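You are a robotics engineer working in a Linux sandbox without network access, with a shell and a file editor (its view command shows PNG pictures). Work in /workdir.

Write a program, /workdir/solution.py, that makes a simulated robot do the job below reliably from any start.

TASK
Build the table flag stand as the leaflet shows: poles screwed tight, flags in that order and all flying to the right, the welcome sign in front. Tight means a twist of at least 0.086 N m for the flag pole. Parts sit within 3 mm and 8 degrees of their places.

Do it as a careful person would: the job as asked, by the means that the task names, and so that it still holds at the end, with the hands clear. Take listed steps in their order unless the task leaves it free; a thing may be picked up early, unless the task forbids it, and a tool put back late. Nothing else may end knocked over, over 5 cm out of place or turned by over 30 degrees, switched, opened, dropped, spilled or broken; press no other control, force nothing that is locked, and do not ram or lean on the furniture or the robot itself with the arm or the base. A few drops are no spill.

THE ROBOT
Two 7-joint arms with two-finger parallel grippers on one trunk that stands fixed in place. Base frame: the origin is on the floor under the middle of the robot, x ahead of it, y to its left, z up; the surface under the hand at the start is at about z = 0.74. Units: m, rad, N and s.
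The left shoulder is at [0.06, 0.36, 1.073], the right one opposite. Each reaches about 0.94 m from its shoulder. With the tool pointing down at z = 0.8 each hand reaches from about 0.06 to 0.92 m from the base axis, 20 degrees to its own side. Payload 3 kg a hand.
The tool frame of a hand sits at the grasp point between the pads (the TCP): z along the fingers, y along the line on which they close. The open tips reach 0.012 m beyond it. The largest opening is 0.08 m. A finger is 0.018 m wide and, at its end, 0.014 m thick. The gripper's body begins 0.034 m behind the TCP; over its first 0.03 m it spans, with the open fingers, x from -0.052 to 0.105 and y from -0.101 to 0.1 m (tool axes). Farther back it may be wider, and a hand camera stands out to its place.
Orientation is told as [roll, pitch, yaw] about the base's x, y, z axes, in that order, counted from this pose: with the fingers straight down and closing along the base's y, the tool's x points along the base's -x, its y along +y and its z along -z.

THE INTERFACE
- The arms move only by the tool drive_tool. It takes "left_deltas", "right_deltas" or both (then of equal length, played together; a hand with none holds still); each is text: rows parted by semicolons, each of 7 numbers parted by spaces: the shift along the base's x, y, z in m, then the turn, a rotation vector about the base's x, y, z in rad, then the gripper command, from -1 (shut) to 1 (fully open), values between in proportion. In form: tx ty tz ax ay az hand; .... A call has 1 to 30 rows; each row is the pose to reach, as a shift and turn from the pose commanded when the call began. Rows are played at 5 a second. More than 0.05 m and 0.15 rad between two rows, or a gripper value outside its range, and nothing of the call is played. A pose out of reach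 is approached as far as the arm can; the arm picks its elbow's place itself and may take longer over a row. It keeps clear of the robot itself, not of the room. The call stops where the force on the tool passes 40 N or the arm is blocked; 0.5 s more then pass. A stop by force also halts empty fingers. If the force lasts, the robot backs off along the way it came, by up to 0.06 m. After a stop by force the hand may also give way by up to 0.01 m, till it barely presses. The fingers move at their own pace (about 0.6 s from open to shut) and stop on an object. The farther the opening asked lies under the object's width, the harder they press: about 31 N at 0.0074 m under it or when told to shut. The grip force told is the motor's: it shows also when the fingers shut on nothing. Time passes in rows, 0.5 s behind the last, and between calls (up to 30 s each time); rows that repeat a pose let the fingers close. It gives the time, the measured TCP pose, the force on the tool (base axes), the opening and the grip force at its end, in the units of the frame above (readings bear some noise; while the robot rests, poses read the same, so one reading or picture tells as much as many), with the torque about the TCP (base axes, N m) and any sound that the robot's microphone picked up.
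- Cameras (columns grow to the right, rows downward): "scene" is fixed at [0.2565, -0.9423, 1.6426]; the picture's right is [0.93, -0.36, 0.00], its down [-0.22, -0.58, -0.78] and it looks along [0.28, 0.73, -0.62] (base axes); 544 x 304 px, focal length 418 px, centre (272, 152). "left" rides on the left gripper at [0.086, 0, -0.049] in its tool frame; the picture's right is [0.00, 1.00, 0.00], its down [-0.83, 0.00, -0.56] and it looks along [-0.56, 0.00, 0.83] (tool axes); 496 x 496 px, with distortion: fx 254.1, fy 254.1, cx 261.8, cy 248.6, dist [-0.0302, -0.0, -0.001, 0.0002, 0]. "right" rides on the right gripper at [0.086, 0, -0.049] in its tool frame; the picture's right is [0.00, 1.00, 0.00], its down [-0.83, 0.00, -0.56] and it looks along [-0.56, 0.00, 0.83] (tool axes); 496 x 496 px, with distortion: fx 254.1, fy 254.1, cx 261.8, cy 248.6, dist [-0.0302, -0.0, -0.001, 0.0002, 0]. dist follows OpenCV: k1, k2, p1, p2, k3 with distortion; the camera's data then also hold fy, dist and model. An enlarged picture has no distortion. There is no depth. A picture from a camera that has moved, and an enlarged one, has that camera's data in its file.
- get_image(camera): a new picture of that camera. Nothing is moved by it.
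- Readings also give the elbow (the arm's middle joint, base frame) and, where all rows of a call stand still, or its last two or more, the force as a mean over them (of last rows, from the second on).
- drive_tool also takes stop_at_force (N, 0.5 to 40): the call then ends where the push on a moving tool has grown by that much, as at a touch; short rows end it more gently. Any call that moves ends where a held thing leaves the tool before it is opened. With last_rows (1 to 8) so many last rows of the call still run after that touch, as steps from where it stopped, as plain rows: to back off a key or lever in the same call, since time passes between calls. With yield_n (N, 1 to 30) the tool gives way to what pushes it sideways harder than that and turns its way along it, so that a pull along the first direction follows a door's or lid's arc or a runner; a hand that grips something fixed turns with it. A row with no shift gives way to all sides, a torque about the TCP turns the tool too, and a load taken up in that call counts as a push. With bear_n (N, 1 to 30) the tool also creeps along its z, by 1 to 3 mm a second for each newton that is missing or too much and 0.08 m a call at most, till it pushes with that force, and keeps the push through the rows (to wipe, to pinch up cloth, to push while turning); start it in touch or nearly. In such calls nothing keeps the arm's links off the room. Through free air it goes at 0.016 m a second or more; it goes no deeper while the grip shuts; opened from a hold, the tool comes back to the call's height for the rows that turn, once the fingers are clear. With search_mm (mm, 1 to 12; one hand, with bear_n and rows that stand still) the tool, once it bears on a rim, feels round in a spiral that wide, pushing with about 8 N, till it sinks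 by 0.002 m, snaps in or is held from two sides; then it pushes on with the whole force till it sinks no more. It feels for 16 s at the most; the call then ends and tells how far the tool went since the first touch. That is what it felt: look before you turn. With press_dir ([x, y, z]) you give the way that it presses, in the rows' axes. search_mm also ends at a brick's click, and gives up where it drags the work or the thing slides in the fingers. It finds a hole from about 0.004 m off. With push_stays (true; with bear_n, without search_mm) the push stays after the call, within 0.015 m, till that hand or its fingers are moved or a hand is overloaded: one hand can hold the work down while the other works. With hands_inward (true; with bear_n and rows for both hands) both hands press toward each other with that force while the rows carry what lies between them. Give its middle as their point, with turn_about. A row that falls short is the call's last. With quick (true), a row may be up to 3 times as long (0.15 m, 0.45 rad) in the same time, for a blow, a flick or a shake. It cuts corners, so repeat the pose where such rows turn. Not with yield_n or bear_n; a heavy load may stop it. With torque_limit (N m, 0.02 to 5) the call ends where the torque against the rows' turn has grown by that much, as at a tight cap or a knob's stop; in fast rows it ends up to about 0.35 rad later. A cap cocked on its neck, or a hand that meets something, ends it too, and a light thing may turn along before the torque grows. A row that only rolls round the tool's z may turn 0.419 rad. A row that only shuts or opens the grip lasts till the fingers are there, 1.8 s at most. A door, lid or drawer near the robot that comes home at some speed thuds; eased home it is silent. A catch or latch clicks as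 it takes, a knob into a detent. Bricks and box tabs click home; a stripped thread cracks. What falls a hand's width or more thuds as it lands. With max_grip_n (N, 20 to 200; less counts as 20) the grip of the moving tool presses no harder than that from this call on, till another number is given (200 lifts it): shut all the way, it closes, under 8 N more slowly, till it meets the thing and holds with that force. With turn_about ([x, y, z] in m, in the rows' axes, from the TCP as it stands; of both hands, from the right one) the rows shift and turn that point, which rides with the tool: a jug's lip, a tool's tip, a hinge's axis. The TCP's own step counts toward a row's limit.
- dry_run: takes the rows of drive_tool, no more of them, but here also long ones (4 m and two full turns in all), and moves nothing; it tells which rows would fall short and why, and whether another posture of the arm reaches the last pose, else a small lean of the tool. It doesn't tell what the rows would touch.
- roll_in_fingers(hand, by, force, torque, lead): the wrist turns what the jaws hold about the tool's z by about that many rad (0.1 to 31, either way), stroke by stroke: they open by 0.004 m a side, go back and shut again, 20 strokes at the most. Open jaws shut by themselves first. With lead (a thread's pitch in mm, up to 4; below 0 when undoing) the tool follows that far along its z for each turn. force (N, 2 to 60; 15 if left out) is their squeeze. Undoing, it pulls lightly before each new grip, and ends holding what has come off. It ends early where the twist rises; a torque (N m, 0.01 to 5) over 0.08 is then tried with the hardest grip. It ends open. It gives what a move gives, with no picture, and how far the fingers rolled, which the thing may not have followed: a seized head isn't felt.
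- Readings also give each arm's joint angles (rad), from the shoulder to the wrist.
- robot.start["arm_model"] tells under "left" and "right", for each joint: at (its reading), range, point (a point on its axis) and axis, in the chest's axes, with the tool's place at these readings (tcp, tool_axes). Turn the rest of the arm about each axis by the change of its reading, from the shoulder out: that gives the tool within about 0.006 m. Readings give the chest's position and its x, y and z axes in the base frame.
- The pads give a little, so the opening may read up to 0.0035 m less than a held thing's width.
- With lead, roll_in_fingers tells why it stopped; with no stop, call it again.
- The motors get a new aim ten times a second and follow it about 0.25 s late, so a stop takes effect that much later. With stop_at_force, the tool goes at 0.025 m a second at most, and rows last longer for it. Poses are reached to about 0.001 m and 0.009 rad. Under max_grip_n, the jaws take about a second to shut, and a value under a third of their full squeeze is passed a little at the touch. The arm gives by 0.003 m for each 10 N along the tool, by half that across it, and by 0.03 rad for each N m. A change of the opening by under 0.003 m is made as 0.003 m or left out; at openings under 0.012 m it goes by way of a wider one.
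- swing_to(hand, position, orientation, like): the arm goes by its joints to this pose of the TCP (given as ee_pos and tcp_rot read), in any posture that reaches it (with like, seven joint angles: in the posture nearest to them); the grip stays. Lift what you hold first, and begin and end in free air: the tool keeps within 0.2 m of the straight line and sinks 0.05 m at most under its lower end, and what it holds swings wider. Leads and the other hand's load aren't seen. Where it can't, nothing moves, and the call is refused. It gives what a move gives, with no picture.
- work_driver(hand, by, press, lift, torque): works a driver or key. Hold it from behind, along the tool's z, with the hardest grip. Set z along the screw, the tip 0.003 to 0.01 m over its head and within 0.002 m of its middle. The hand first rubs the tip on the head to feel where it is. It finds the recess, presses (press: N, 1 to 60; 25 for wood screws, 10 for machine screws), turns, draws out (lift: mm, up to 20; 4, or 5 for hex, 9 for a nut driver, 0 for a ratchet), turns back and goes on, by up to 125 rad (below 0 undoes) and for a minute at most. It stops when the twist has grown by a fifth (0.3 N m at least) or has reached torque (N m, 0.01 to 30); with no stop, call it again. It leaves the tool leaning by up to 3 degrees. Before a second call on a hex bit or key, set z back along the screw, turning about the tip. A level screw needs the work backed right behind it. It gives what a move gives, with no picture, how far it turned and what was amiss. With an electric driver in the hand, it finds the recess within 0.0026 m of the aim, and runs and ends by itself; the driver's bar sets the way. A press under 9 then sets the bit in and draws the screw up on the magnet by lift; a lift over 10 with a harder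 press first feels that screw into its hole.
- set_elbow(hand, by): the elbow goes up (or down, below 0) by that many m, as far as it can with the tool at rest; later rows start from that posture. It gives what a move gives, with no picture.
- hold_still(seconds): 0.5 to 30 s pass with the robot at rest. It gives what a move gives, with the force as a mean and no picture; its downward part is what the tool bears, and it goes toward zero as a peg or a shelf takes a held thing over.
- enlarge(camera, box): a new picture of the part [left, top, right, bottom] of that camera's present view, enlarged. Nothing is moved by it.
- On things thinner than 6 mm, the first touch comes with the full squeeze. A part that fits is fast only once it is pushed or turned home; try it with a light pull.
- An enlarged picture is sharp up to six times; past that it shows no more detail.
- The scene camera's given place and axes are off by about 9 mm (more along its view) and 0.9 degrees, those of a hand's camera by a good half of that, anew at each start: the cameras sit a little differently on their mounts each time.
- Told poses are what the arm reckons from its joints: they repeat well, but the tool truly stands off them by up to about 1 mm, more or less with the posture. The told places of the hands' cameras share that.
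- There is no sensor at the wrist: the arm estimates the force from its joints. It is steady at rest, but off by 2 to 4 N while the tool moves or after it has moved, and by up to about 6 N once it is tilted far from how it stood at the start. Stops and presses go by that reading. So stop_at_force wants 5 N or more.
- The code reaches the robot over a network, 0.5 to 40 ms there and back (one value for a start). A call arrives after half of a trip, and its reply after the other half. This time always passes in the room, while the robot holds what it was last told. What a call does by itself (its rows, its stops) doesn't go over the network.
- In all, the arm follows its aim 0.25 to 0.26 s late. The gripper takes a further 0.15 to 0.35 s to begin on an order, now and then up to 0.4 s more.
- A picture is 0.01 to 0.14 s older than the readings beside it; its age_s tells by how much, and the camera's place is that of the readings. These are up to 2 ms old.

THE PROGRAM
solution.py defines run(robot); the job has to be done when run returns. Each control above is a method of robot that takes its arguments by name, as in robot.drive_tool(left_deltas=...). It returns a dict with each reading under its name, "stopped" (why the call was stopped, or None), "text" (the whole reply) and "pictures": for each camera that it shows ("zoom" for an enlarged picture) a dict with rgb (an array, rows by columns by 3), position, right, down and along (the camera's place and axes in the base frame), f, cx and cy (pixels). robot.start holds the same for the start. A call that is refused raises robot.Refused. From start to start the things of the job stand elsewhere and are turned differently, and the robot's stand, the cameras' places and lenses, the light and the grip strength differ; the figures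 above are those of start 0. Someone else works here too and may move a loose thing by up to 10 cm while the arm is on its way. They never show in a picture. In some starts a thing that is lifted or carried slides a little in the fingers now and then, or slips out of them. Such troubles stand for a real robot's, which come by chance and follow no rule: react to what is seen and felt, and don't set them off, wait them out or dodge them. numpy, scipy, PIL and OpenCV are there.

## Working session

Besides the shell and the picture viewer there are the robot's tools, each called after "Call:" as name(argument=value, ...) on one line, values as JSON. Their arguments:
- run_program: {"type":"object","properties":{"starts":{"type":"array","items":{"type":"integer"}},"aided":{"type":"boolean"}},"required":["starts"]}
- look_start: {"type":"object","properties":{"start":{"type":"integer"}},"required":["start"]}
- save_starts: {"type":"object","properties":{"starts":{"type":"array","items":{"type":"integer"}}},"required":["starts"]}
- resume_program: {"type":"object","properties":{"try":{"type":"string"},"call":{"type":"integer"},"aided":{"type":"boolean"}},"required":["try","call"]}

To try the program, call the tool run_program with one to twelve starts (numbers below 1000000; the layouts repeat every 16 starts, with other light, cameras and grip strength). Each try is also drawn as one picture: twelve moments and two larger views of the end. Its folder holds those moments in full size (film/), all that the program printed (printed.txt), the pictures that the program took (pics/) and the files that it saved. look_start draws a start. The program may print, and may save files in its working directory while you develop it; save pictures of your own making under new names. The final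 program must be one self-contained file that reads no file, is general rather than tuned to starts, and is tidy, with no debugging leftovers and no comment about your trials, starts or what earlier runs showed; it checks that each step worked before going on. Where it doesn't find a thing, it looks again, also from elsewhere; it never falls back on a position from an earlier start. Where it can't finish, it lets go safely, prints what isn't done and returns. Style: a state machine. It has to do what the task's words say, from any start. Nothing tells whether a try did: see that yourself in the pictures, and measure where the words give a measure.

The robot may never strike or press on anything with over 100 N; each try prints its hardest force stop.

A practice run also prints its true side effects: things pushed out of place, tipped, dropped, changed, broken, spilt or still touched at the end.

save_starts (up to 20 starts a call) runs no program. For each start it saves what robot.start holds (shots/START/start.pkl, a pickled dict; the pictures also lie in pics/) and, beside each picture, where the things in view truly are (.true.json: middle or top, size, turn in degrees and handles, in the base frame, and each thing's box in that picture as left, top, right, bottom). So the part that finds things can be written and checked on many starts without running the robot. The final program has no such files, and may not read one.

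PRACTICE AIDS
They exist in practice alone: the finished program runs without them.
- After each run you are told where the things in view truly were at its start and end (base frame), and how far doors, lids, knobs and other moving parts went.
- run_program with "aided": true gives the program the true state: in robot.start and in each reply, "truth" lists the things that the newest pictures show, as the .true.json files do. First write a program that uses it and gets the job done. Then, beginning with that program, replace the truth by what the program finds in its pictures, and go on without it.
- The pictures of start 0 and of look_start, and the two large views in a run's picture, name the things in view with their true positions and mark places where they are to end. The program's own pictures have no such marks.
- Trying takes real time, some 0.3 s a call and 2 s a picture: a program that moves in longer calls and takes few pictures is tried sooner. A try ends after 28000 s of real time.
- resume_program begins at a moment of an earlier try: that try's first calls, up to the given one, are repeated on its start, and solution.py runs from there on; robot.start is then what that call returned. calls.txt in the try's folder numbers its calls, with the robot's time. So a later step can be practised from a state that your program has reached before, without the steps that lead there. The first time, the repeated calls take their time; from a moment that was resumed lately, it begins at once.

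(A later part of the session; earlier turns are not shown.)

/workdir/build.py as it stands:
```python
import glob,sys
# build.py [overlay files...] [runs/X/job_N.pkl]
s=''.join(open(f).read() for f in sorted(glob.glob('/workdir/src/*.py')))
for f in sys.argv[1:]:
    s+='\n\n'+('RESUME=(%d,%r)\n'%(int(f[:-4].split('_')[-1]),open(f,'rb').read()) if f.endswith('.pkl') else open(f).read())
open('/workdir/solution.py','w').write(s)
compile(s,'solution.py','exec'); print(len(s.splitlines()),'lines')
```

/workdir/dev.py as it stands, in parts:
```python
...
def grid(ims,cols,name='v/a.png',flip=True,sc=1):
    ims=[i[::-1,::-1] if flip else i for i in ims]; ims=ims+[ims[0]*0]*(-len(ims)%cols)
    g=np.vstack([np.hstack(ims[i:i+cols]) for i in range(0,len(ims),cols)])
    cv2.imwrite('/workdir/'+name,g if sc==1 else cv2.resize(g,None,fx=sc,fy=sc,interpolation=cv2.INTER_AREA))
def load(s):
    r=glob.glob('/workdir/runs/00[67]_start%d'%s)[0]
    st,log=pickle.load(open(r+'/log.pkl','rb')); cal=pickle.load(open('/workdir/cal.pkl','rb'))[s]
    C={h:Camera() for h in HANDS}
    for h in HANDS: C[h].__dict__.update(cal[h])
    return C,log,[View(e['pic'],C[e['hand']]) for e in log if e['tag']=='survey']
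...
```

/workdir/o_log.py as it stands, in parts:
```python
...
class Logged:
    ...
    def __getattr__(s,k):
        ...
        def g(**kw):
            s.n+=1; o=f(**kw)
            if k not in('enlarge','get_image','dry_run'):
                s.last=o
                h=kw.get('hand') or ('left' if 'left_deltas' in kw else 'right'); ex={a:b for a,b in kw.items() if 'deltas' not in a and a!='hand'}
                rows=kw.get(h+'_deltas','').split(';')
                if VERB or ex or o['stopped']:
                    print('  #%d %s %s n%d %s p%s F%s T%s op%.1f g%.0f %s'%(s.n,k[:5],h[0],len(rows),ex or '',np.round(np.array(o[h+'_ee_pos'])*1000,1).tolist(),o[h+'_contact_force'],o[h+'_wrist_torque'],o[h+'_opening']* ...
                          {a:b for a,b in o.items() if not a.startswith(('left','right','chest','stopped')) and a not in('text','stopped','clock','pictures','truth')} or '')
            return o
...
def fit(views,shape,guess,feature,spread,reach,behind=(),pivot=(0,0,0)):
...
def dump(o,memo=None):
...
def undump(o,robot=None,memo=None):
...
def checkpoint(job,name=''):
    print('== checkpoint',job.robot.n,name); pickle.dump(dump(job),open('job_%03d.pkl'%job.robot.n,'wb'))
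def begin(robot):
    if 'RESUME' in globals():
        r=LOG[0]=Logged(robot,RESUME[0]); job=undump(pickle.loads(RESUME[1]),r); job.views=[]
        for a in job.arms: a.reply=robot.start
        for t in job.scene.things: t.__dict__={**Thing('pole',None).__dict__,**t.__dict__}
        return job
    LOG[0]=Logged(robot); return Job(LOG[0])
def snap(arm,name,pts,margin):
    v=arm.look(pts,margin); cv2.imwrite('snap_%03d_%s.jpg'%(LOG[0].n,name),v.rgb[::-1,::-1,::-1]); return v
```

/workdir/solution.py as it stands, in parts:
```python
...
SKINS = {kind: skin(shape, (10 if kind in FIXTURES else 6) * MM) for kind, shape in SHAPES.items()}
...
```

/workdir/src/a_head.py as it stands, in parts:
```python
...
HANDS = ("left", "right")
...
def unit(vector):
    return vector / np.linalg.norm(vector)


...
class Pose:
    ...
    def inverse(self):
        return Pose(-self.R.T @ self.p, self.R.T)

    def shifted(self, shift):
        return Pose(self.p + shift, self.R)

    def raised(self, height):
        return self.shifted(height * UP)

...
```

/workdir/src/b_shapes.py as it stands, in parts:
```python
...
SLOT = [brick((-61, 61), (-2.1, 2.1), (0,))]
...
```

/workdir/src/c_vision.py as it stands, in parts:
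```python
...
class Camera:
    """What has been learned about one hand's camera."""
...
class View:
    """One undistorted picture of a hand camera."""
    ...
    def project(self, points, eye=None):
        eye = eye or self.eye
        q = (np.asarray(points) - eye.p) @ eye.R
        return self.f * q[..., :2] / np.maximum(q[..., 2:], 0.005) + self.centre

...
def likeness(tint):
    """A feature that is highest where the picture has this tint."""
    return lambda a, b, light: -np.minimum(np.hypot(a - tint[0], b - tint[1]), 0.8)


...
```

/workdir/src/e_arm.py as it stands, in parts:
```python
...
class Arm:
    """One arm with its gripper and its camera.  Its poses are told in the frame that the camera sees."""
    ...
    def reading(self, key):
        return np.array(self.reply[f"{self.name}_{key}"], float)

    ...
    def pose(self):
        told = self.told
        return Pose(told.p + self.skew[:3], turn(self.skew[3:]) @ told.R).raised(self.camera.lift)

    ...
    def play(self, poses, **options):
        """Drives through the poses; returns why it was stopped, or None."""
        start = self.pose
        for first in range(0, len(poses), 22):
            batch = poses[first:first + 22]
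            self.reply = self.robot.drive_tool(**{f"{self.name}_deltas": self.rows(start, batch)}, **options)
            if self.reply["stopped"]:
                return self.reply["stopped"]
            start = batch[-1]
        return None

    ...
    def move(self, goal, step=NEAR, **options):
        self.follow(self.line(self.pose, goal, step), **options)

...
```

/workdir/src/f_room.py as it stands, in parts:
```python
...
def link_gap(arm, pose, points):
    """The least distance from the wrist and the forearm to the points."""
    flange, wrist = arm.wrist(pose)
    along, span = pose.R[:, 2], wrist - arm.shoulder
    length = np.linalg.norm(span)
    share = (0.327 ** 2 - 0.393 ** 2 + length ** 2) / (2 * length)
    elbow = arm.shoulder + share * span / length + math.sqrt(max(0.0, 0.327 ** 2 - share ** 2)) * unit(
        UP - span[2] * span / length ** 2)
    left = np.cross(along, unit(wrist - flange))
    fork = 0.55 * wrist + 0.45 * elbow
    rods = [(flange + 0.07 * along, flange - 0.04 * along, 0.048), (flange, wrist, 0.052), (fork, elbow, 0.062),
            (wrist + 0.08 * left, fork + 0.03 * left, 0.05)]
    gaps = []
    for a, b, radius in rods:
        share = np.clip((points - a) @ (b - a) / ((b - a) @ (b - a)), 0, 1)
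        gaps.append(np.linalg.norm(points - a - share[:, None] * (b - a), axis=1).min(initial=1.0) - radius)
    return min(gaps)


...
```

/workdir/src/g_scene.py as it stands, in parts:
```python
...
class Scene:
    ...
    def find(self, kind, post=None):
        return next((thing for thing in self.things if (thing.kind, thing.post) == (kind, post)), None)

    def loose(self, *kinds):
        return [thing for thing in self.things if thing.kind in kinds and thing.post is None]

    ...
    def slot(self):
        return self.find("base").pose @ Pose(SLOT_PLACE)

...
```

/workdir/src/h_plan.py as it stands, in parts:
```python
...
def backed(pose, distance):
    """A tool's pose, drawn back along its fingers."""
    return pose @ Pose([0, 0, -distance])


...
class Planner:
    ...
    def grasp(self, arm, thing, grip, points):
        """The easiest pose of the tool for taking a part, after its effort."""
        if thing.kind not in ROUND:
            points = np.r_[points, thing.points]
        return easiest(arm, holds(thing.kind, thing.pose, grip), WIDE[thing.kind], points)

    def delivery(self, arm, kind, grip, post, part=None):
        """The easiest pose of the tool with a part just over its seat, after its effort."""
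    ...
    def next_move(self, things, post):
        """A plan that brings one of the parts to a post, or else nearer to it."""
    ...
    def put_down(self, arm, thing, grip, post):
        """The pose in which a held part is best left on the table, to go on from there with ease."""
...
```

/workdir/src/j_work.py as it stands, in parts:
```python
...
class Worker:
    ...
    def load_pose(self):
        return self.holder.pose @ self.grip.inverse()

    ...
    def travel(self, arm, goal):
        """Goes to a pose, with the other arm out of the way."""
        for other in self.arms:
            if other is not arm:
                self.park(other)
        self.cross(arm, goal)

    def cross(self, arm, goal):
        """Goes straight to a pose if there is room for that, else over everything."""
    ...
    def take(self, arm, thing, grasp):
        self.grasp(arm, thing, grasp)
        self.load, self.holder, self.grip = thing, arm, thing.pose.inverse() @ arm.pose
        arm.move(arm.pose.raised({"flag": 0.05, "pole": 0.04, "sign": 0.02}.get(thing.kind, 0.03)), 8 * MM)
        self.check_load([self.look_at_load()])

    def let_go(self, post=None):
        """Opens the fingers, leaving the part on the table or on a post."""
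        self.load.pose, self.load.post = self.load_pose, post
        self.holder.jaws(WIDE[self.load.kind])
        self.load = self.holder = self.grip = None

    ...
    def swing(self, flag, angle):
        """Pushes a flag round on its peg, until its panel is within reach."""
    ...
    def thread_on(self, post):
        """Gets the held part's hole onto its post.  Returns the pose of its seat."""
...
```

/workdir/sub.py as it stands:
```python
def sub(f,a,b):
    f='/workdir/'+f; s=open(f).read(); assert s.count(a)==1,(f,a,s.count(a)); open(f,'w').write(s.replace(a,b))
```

View /workdir/v/a.png

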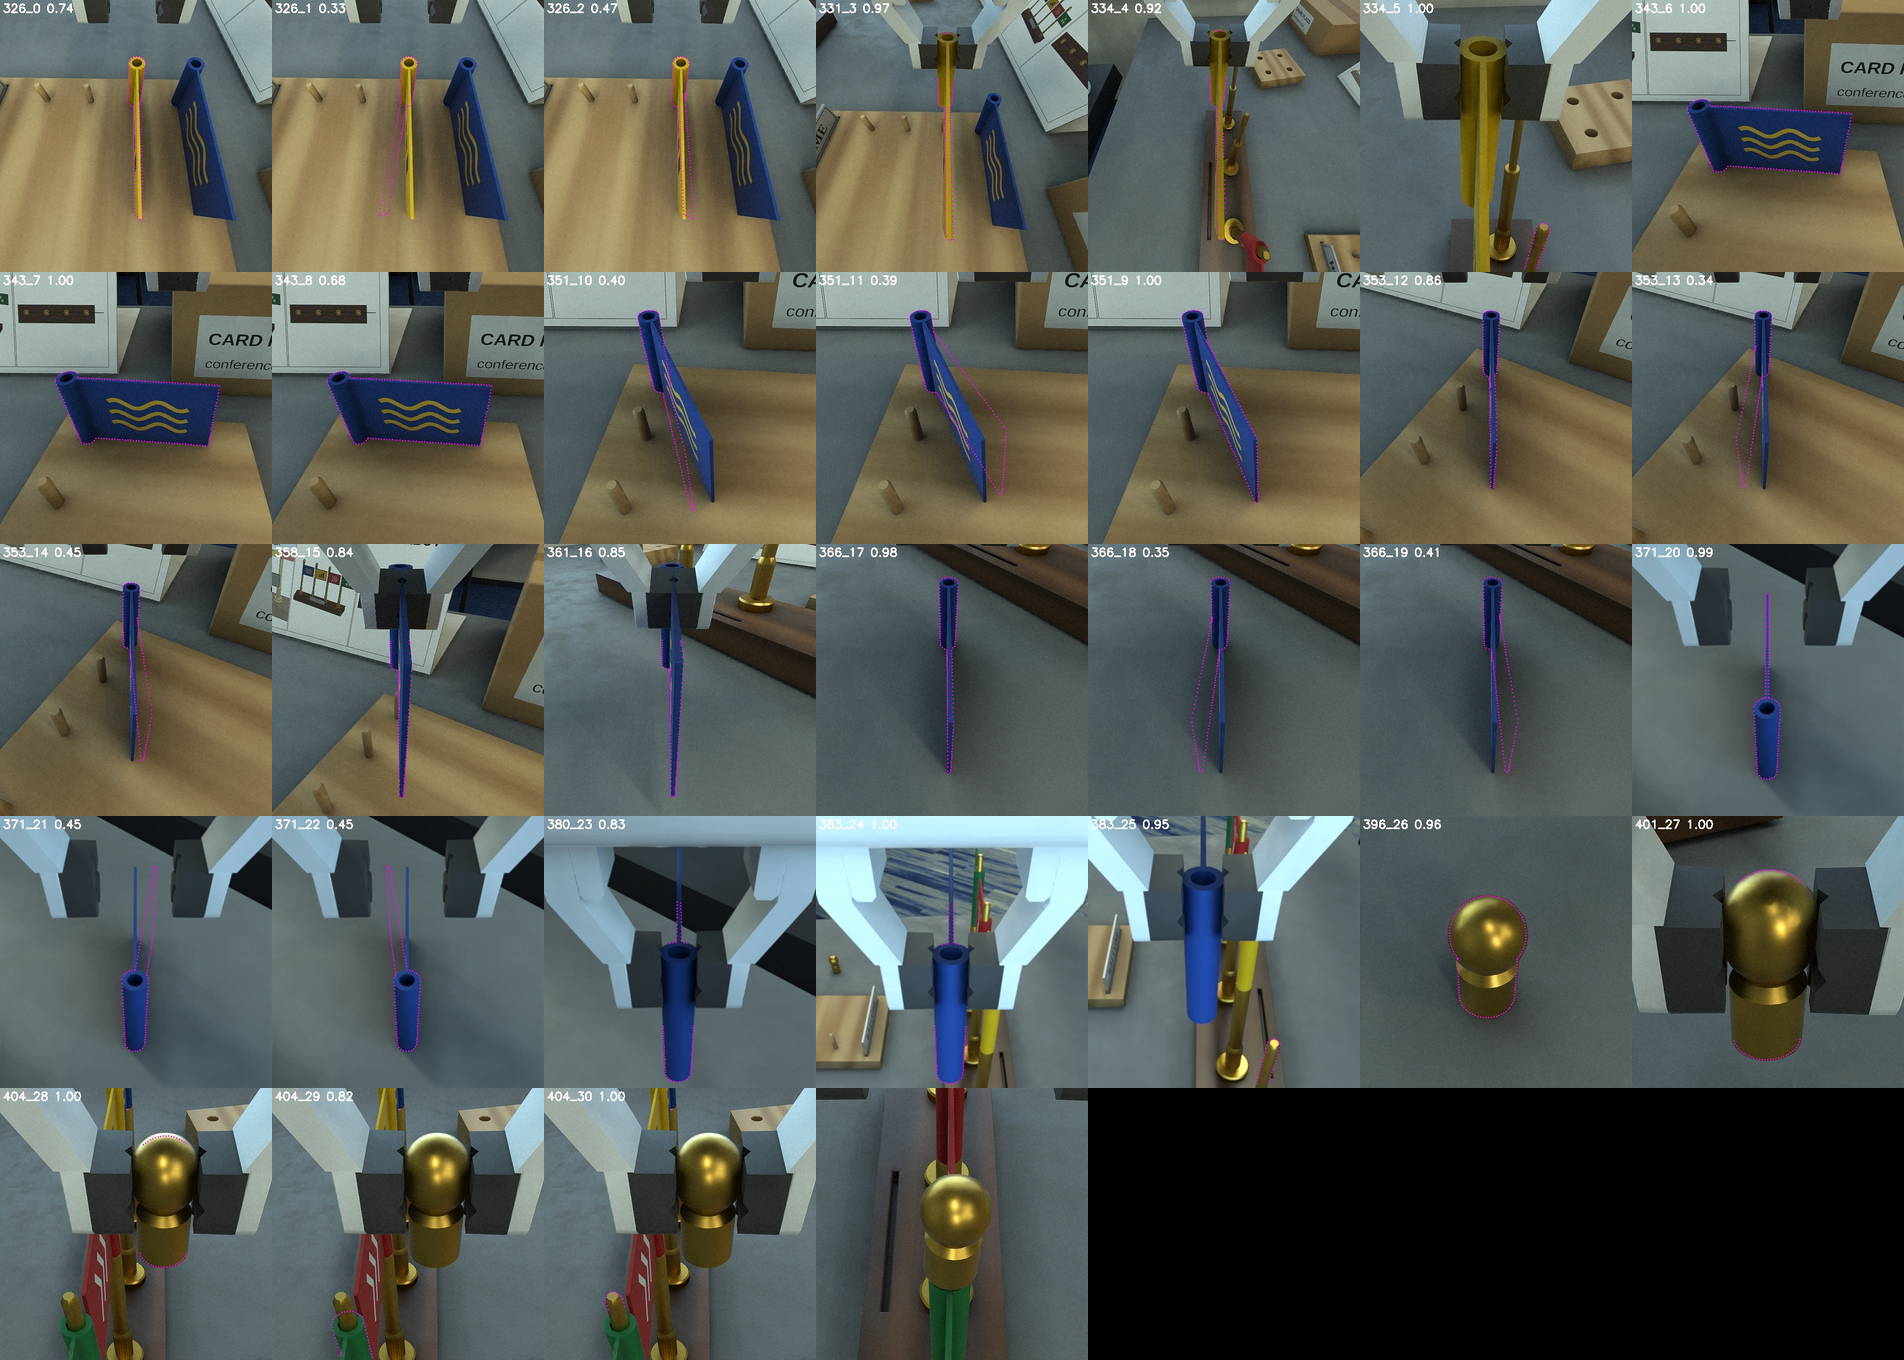

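```bash
cd /workdir; cat > o_x.py <<'E'
def step(job,things,post,fit_=True):
    while True:
        p=job.planner.next_move(things,post); t=p.thing
        print('PLAN',t.colour or t.kind,post,p.arm.name,'%.1f'%p.cost,p.post,p.swing,(t.pose.inverse()@p.grasp).p,'lean %.2f'%p.grasp.lean)
        if p.swing: job.swing(t,p.swing); checkpoint(job,'swung'); continue
        job.take(p.arm,t,p.grasp)
        if p.post is None: job.put_down(post); checkpoint(job,'put'); continue
        if fit_: (job.press_on if t.kind=='finial' else job.slide_on)(post); checkpoint(job,'on')
        return p
def run(robot):
    global VERB
    job=begin(robot); sc=job.scene; L,R=job.arms
    p=step(job,sc.loose('finial'),2,False); a=p.arm
    seat=job.thread_on(2); VERB=True
    for k in range(9):
        a.play([a.pose.raised(-0.002)]*4); print('   foot',(job.load_pose.p[2]-seat.p[2])*1000)
        if a.reading('contact_force')[2]>18: break
    for f in (20,30): a.play([a.pose]*10,bear_n=f)
    VERB=False
    job.let_go(2); p.thing.pose=seat; a.move(a.pose.raised(0.05))
    for post in (1,0): step(job,sc.loose('finial'),post)
    checkpoint(job,'finials')
    p=step(job,sc.loose('sign'),SLOT_POST,False); a=p.arm
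    checkpoint(job,'sign held')
    _,lean=job.planner.delivery(a,'sign',job.grip,SLOT_POST,job.load)
    job.travel(a,backed(lean,0.06))
    for k,(b,y) in enumerate(((0.03,-0.012),(0.03,0.008),(0.015,0))):
        a.move(backed(lean,b).shifted(y*sc.slot.R[:,1]))
        for nm,pts,m in (('w',np.r_[job.load_pose(SKINS['sign']),sc.slot(SLOT[0]),sc.find('rosette',1).points,sc.find('rosette',2).points],0.01),('t',np.r_[job.load_pose(SKINS['sign']),sc.slot(SLOT[0])],0.008)):
            v=snap(a,nm,pts,m); pickle.dump(dump(v),open('view_%d%s.pkl'%(k,nm),'wb'))
    checkpoint(job,'over')
E
python build.py o_log.py o_x.py runs/021_start4/job_414.pkl; tail -2 runs/021_start4/calls.txt
```

```text
1588 lines
414 1176.6 s drive_tool
415 1176.6 s enlarge
```

Call:
resume_program(try="021_start4", call=414)

```text
start 4: the program crashed; ended at 1415 s after 121 calls; force stops 0; side effects: flag red is still touched; flag finial is still touched; picture: runs/022_start4/film.png
truly, at the start (base frame, m): weighted flag base middle [0.508, 0.063, 0.764], turned -94.0 degrees; rosette middle [0.769, 0.058, 0.744], turned 90.0 degrees; table flag middle [0.82, -0.078, 0.784], turned -94.0 degrees; ball finial middle [0.637, -0.221, 0.755], turned -29.0 degrees; rosette middle [0.64, 0.57, 0.744], turned -47.0 degrees; table flag middle [0.78, -0.075, 0.784], turned -94.0 degrees; ball finial middle [0.581, -0.193, 0.755], turned 134.0 degrees; rosette middle [0.534, 0.409, 0.744], turned 35.0 degrees; table flag middle [0.74, -0.073, 0.784], turned -94.0 degrees; ball finial middle [0.731, -0.234, 0.755], turned 157.0 degrees; rosette middle [0.386, 0.277, 0.744], turned 59.0 degrees; table flag middle [0.7, -0.07, 0.784], turned -94.0 degrees; ball finial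 middle [0.451, -0.266, 0.755], turned 25.0 degrees; welcome sign middle [0.655, -0.073, 0.764], turned -94.0 degrees; flag pole middle [0.66, 0.457, 0.839], turned 98.0 degrees; flag pole middle [0.729, 0.466, 0.839], turned 98.0 degrees
truly, at the end (base frame, m): weighted flag base middle [0.508, 0.064, 0.764], turned -94.0 degrees; rosette middle [0.506, -0.086, 0.774], turned 120.0 degrees; table flag middle [0.522, 0.173, 0.921], turned -95.0 degrees; rosette middle [0.525, 0.213, 0.774], turned -47.0 degrees; table flag middle [0.516, 0.073, 0.921], turned -95.0 degrees; ball finial middle [0.526, 0.212, 0.967], turned -155.0 degrees; rosette middle [0.519, 0.114, 0.774], turned -25.0 degrees; table flag middle [0.51, -0.026, 0.921], turned -94.0 degrees; ball finial middle [0.513, 0.013, 0.967], turned 159.0 degrees; rosette middle [0.513, 0.013, 0.774], turned 53.0 degrees; table flag middle [0.503, -0.126, 0.921], turned -95.0 degrees; ball finial middle [0.505, -0.088, 0.967], turned 51.0 degrees; welcome sign middle [0.655, -0.073, 0.764], turned -94.0 degrees; flag pole middle [0.506, -0.087, 0.871], turned 22.0 degrees; flag pole middle [0.526, 0.213, 0.871], turned 54.0 degrees; flag pole middle [0.513, 0.013, 0.871], turned -8.0 degrees
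  fit_522_24 q0.89 d[-0.77 -0.16 -0.01] r[  0.   0. -19.]
  fit_522_25 q1.00 d[ 0.53 -0.16 -0.  ] r[ 0. -0. -0.]
  #524 drive l n8 {'stop_at_force': 7} p[525.3, 213.2, 981.1] F[-0.5, -0.8, -1.1] T[0.0, -0.17, 0.15] op15.1 g37  
  #525 drive l n10 {'bear_n': 22} p[527.4, 212.3, 972.2] F[-3.6, -0.4, 22.5] T[0.08, -0.03, 0.07] op15.1 g37  
== checkpoint 528 on
== checkpoint 528 finials
PLAN sign 4 left 1.9 4 0.0 [0.   0.   0.04] lean 0.00
  fit_531_26 q0.83 d[0.22 0.41 0.01] r[  1.   0. -12.]
  #533 drive l n6 {'stop_at_force': 9} p[659.0, -73.7, 787.9] F[0.2, -1.6, -0.8] T[-0.04, 0.06, 0.17] op18.0 g0  {'the left forearm leant on something, up to 28 N': ''}
  #535 drive l n2  p[658.3, -72.7, 786.3] F[0.6, -1.2, -1.7] T[-0.02, 0.03, 0.17] op18.0 g0 stopped in row 2 (left hand): the arm was blocked (forearm o {'the left forearm leant on something, up to 46 N': '', 'hardest press of base, trunk or arm so far': '38 N', 'stops so far': 1}
Traceback (most recent call last):
  File "solution.py", line 1577, in run
    p=step(job,sc.loose('sign'),SLOT_POST,False); a=p.arm
  File "solution.py", line 1560, in step
    job.take(p.arm,t,p.grasp)
    ~~~~~~~~^^^^^^^^^^^^^^^^^
  File "solution.py", line 1280, in take
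    self.grasp(arm, thing, grasp)
    ~~~~~~~~~~^^^^^^^^^^^^^^^^^^^
  File "solution.py", line 1276, in grasp
    self.come_down(arm, grasp, thing.points[:, 2].max() - grasp.p[2] + 20 * MM)
    ~~~~~~~~~~~~~~^^^^^^^^^^^^^^^^^^^^^^^^^^^^^^^^^^^^^^^^^^^^^^^^^^^^^^^^^^^^^
  File "solution.py", line 1263, in come_down
    return arm.settle(goal, 0.6 * MM)
           ~~~~~~~~~~^^^^^^^^^^^^^^^^
  File "solution.py", line 695, in settle
    self.move(Pose(pose.p + 0.6 * (goal.p - pose.p), turn(0.6 * angle) @ pose.R))
    ~~~~~~~~~^^^^^^^^^^^^^^^^^^^^^^^^^^^^^^^^^^^^^^^^^^^^^^^^^^^^^^^^^^^^^^^^^^^^
  File "solution.py", line 686, in move
    self.follow(self.line(self.pose, goal, step), **options)
    ~~~~~~~~~~~^^^^^^^^^^^^^^^^^^^^^^^^^^^^^^^^^^^^^^^^^^^^^
  File "solution.py", line 683, in follow
    raise Trouble(f"the {self.name} arm did not arrive ({stop or 'it fell short'})")
<run_path>.Trouble: the left arm did not arrive (stopped in row 2 (left hand): the arm was blocked (forearm on something outside); the commanded pose is now the measured one)
```

```bash
cd /workdir; head -48 runs/022_start4/printed.txt | cut -c1-200; ls runs/022_start4 runs/022_start4/film | grep -v fit_
```

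```text
PLAN finial 2 right 0.4 2 0.0 [0.   0.   0.02] lean 0.00
  fit_417_0 q0.95 d[1.52 0.63 0.07] r[-0.  0.  0.]
  #419 drive r n7 {'stop_at_force': 9} p[731.3, -234.5, 762.3] F[-1.0, -0.6, -1.9] T[0.04, -0.14, 0.03] op31.9 g0  
  fit_422_1 q0.89 d[-1.53  0.15  1.8 ] r[15.  3.  0.]
  fit_425_2 q0.83 d[-0.66  0.24 -0.09] r[ 1.  6. -0.]
  fit_425_3 q0.85 d[ 0.45 -0.23  0.  ] r[ 0.  0. 30.]
  fit_425_4 q1.00 d[-0.36 -0.11  0.  ] r[-0.  0. -0.]
  #430 drive r n8 {'stop_at_force': 7} p[514.7, 10.2, 986.1] F[0.8, -1.6, 0.2] T[0.18, -0.05, -0.03] op14.8 g37 stopped in row 7 (right hand): the force on the tool changed 
  #431 drive r n6 {'bear_n': 5} p[514.8, 10.3, 986.1] F[0.0, -2.6, 4.4] T[0.19, -0.03, -0.03] op14.8 g37  
  fit_434_5 q0.87 d[-0.03 -0.13  0.02] r[10.  1.  0.]
  fit_434_6 q0.85 d[0.35 0.09 0.  ] r[0. 0. 3.]
  fit_434_7 q1.00 d[-0.37 -0.11  0.  ] r[-0. -0.  0.]
  #436 drive r n8 {'stop_at_force': 7} p[514.3, 10.1, 985.9] F[-0.6, -3.2, 0.5] T[0.19, -0.06, 0.04] op14.8 g38 stopped in row 8 (right hand): the force on the tool changed 
  #437 drive r n6 {'bear_n': 5, 'search_mm': 3} p[513.9, 11.9, 974.1] F[0.8, 0.5, -1.1] T[-0.07, 0.09, 0.03] op14.8 g37 stopped in row 6 (right hand): it sank and bears again, or i {'the right tool we
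  #438 drive r n4  p[514.0, 12.0, 974.1] F[0.2, -0.2, 2.9] T[-0.08, 0.08, 0.03] op14.8 g37  
   foot -1.5034552427494186
  #439 drive r n4  p[514.2, 12.2, 974.0] F[-0.8, -1.2, 7.3] T[-0.09, 0.12, 0.03] op14.8 g37  
   foot -1.6034552427494075
  #440 drive r n4  p[514.3, 12.5, 973.8] F[-1.5, -1.7, 11.7] T[-0.08, 0.1, 0.03] op14.8 g37  
   foot -1.8016257960060678
  #441 drive r n4  p[514.3, 12.7, 973.7] F[0.0, -0.9, 13.2] T[-0.1, 0.08, 0.03] op14.8 g38  
   foot -1.9025659341320722
  #442 drive r n4  p[514.3, 12.9, 973.4] F[-1.0, -1.9, 18.2] T[-0.12, 0.12, 0.02] op14.8 g37  
   foot -2.202565934132039
  #443 drive r n10 {'bear_n': 20} p[514.3, 12.8, 972.8] F[-0.1, -1.6, 19.3] T[-0.04, 0.27, 0.03] op14.8 g37  
  #444 drive r n10 {'bear_n': 30} p[514.3, 12.9, 972.0] F[-3.4, -5.6, 28.2] T[0.04, 0.11, 0.03] op14.8 g37  
PLAN finial 1 right 0.6 None 0.0 [0.   0.   0.02] lean 0.26
  fit_450_8 q0.94 d[0.07 1.61 0.06] r[ 0. -0. -0.]
  #452 drive r n8 {'stop_at_force': 9} p[637.5, -221.1, 762.2] F[0.7, 0.2, -0.4] T[-0.05, 0.01, 0.02] op31.6 g0  
  fit_455_9 q1.00 d[-0.27  0.03 -0.99] r[-5. 17.  0.]
  fit_459_10 q1.00 d[ 0.06 -0.03 -0.02] r[-3.  1.  0.]
  #461 drive r n6 {'stop_at_force': 8} p[379.9, 0.3, 761.7] F[0.7, -0.3, 2.4] T[-0.07, -0.01, -0.12] op14.8 g38  
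  fit_464_11 q0.94 d[ 0.22 -0.58  0.08] r[ 0. -0.  0.]
== checkpoint 464 put
PLAN finial 1 left 1.1 1 0.0 [0.   0.   0.02] lean 0.00
  fit_469_12 q0.98 d[-0.18 -0.42 -0.03] r[ 0.  0. -0.]
  #471 drive l n8 {'stop_at_force': 9} p[379.1, 2.1, 763.5] F[-0.4, -0.1, -2.0] T[-0.03, -0.12, 0.06] op31.9 g0  
  fit_476_13 q0.97 d[-1.14  0.18  0.95] r[-2. 22.  0.]
  fit_479_14 q1.00 d[ 0.5   0.05 -0.48] r[ 0. -0. -0.]
  fit_479_15 q0.92 d[ 0.05 -0.45 -0.01] r[  0.   0. -25.]
  fit_479_16 q1.00 d[-0.24  0.17 -0.  ] r[ 0. -0.  0.]
  #483 drive l n8 {'stop_at_force': 7} p[518.9, 113.3, 981.1] F[1.0, -0.7, -1.2] T[0.05, 0.04, 0.12] op15.1 g37  
  #484 drive l n10 {'bear_n': 22} p[520.7, 111.8, 972.0] F[-1.4, 0.0, 20.1] T[-0.05, 0.04, 0.18] op14.8 g37  
== checkpoint 487 on
PLAN finial 0 right 1.2 None 0.0 [0.   0.   0.02] lean 0.61
  fit_492_17 q0.97 d[-0.55  2.16  0.06] r[ 0. -0. -0.]
  #494 drive r n8 {'stop_at_force': 9} p[581.6, -192.4, 762.2] F[0.9, -0.9, 0.9] T[0.12, -0.08, 0.03] op31.9 g0  
  fit_497_18 q1.00 d[ 1.41  0.57 -1.16] r[4. 7. 0.]
runs/022_start4:
calls.txt
film
film.png
job_464.pkl
job_487.pkl
job_508.pkl
job_528.pkl
pics
printed.txt
solution.py

runs/022_start4/film:
00_1011s.png
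01_1065s.png
02_1065s.png
03_1122s.png
04_1182s.png
05_1182s.png
06_1245s.png
07_1245s.png
08_1313s.png
09_1382s.png
10_1382s.png
11_1415s.png
```

View /workdir/runs/022_start4/film.png

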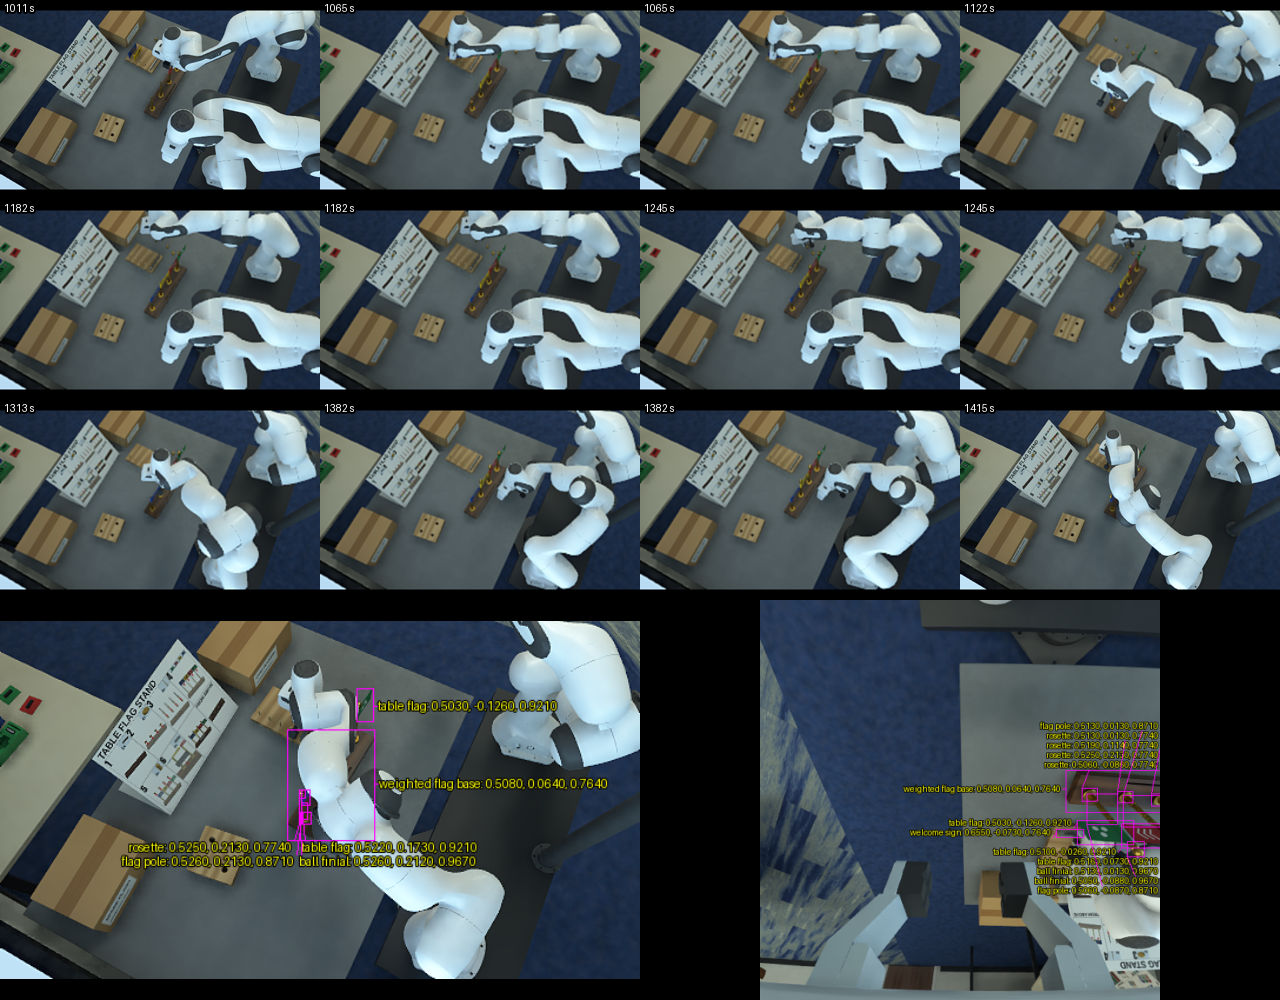

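```bash
cd /workdir; cat > t15.py <<'E'
from dev import *
class R0: pass
def rods(arm,pose,elbow):
    flange,wrist=arm.wrist(pose); along=pose.R[:,2]
    left=np.cross(along,unit(wrist-flange))*-arm.side
    fork=0.55*wrist+0.45*elbow
    return [(flange + 0.07 * along, flange - 0.04 * along, 0.048), (flange, wrist, 0.052), (fork, elbow, 0.062),(wrist + 0.08 * left, fork + 0.03 * left, 0.05)]
ims=[]
for s in (0,2,3,4,5,7,9,11,12):
    st=pickle.load(open('shots/%d/start.pkl'%s,'rb')); r=R0(); r.start=st; v=View(st['pictures']['scene'],Camera()); im=cv2.resize(v.rgb[...,::-1],None,fx=1.15,fy=1.15)
    for h in HANDS:
        a=Arm(r,h); p=a.told
        for A,B,rad in rods(a,p,a.reading('elbow')):
            S=np.random.randn(400,3); S*=rad/np.linalg.norm(S,axis=1)[:,None]
            cv2.polylines(im,[cv2.convexHull((v.project(np.r_[A+S,B+S])*1.15).astype(np.int32))],True,(255,0,255) if h=='left' else (0,0,255),1)
    ims.append(im)
grid(ims,3,flip=False)
print(st['arm_model'])
E
python t15.py
```

```text
{'left': {'at': [0.04957, -0.56915, 0.02601, 2.60717, 0.01344, 1.10479, 0.06301], 'range': [[-2.86234, 2.86234], [-1.72788, 1.72788], [-2.86234, 2.86234], [0.10472, 3.03687], [-2.86234, 2.86234], [-0.57596, 3.12414], [-3.64774, 2.07694]], 'point': [[0.06, 0.36, 0.0], [0.06, 0.36, 0.0], [-0.1101, 0.3684, 0.2662], [-0.0408, 0.3629, 0.3106], [0.3383, 0.3371, 0.2113], [0.3383, 0.3371, 0.2113], [0.426, 0.3316, 0.1042]], 'axis': [[0.0, 0.0, -1.0], [0.0496, 0.9988, 0.0], [0.5383, -0.0267, -0.8423], [0.0714, 0.9974, 0.014], [-0.891, 0.0574, 0.4504], [0.0653, 0.9979, 0.002], [0.0012, -0.0021, 1.0]], 'slides': [False, False, False, False, False, False, False], 'tcp': [0.4259, 0.3318, 0.0042], 'tool_axes': [[-1.0, 0.0024, 0.0012], [0.0024, 1.0, 0.0021], [-0.0012, 0.0021, -1.0]]},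 'right': {'at': [0.3632, -0.02374, 0.12392, 2.04012, 0.00332, 1.12504, 0.4859], 'range': [[-2.86234, 2.86234], [-1.72788, 1.72788], [-2.86234, 2.86234], [0.10472, 3.03687], [-2.86234, 2.86234], [-0.57596, 3.12414], [-3.64774, 2.07694]], 'point': [[0.06, -0.36, 0.0], [0.06, -0.36, 0.0], [0.053, -0.3627, 0.3159], [0.1259, -0.3241, 0.3179], [0.4636, -0.1455, 0.2268], [0.4636, -0.1455, 0.2268], [0.5414, -0.1044, 0.1198]], 'axis': [[0.0, 0.0, 1.0], [-0.3553, 0.9347, 0.0], [-0.0222, -0.0084, 0.9997], [-0.4681, 0.8837, -0.0029], [0.7979, 0.4212, -0.4311], [-0.4668, 0.8844, 0.0001], [0.0, 0.0001, -1.0]], 'slides': [False, False, False, False, False, False, False], 'tcp': [0.5414, -0.1044, 0.0198], 'tool_axes': [[-1.0, 0.0003, 0.0], [0.0003, 1.0, 0.0001], [0.0, 0.0001, -1.0]]}}
```

View /workdir/v/a.png

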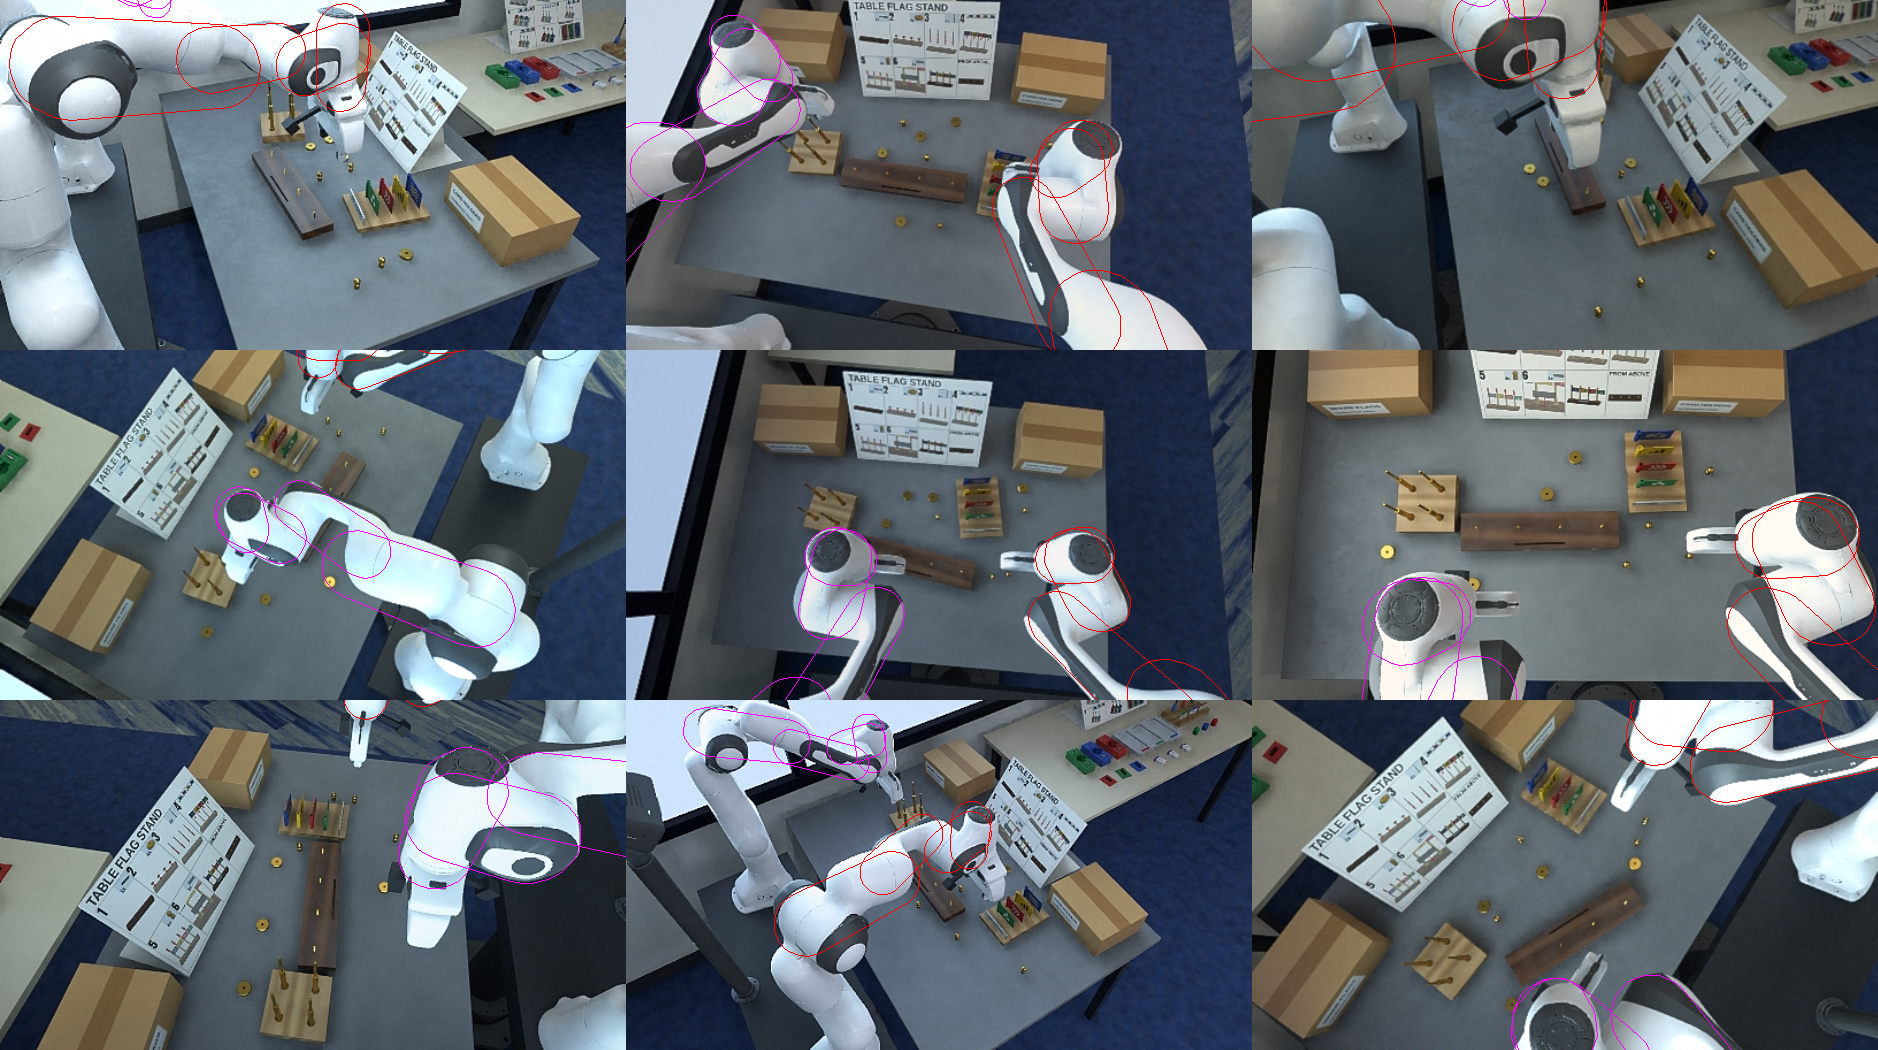

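```bash
cd /workdir; cat > ed.py <<'E'
from sub import sub
f='src/f_room.py'
sub(f,'''    left = np.cross(along, unit(wrist - flange))
''','''    inward = arm.side * np.cross(unit(wrist - flange), along)
''')
sub(f,'''(wrist + 0.08 * left, fork + 0.03 * left, 0.05)]''','''(wrist + 0.082 * inward, fork + 0.035 * inward, 0.05), (wrist + 0.03 * inward, fork, 0.04)]''')
sub('src/e_arm.py','''            if self.reply["stopped"]:
                return self.reply["stopped"]
''','''            if self.reply["stopped"] or "leant on" in self.reply["text"]:
                return self.reply["stopped"] or "it touched something"
''')
E
python ed.py; cat > t16.py <<'E'
from dev import *
exec(open('o_log.py').read().split('_fit=fit')[0]); exec('def dump'+open('o_log.py').read().split('def dump')[1].split('def checkpoint')[0])
def getfit(f):
    views,shape,guess,spread,reach,behind,pivot,name,cl=undump(pickle.load(open(f,'rb')))
    return views,shape,guess,(likeness(cl[0]) if cl else globals()[name]),spread,reach,behind,pivot
if __name__=='__main__':
  ims=[]
  for f in sorted(glob.glob('runs/02[12]_start4/fit_*.pkl')):
    a=list(getfit(f))
    if tuple(a[4])!=(2,0.3,2,30,30,0): continue
    o=[]
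    for sp in ((2,0.3,2,30,30,0),(0.4,0.3,3,15,15,0),(0.2,0.2,3,8,8,0)):
        a[4]=sp; p,q=fit(*a); d=a[2].inverse()@p; o.append('q%.2f %s'%(q,d([0,0,0.0228])*1000-(0,0,22.8)))
    print(f[-14:],*o,sep='   ')
    ims.append(cv2.imread(f[:-3]+'jpg'))
  grid(ims,5,flip=False,sc=0.75)
E
python t16.py
```

```text
fit_401_27.pkl   q1.00 [ 0.11 -0.38 -0.32]   q1.00 [ 0.09 -0.38 -0.32]   q1.00 [ 0.05 -0.36 -0.3 ]
fit_404_28.pkl   q1.00 [-1.05 -0.02  1.12]   q1.00 [-0.56 -0.01  0.72]   q1.00 [-0.21 -0.02  0.56]
/fit_422_1.pkl   q0.89 [-1.45 -0.2   1.79]   q0.86 [-0.76 -0.13  1.17]   q0.92 [-0.34 -0.09  0.9 ]
/fit_425_2.pkl   q0.83 [-0.53  0.22 -0.09]   q0.87 [ 0.    0.24 -0.4 ]   q0.86 [ 0.    0.25 -0.41]
/fit_434_5.pkl   q0.87 [-0.   -0.35  0.02]   q0.86 [-0.01 -0.2  -0.  ]   q0.87 [ 0.02 -0.19  0.01]
/fit_455_9.pkl   q1.00 [ 0.12  0.14 -0.99]   q0.99 [ 0.28  0.14 -1.13]   q0.99 [ 0.18  0.14 -1.1 ]
fit_459_10.pkl   q1.00 [ 0.07  0.04 -0.02]   q1.00 [0.04 0.03 0.01]   q1.00 [0.03 0.03 0.01]
fit_476_13.pkl   q0.97 [-0.63  0.23  0.95]   q0.97 [-0.17  0.24  0.39]   q0.97 [-0.06  0.24  0.32]
fit_479_14.pkl   q1.00 [ 0.49  0.04 -0.48]   q1.00 [ 0.01  0.02 -0.22]   q1.00 [ 0.    0.   -0.21]
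fit_497_18.pkl   q1.00 [ 1.57  0.49 -1.16]   q1.00 [ 0.63  0.47 -0.56]   q1.00 [ 0.4   0.48 -0.44]
fit_501_19.pkl   q1.00 [ 0.42  0.05 -0.29]   q1.00 [ 0.06  0.04 -0.04]   q1.00 [ 0.03  0.04 -0.02]
fit_519_22.pkl   q0.97 [-0.65  0.13  1.02]   q0.97 [-0.16  0.13  0.5 ]   q0.97 [-0.06  0.11  0.41]
fit_522_23.pkl   q0.97 [ 0.53 -0.04 -0.49]   q0.97 [ 0.2  -0.05 -0.23]   q0.95 [ 0.08 -0.03 -0.17]
```

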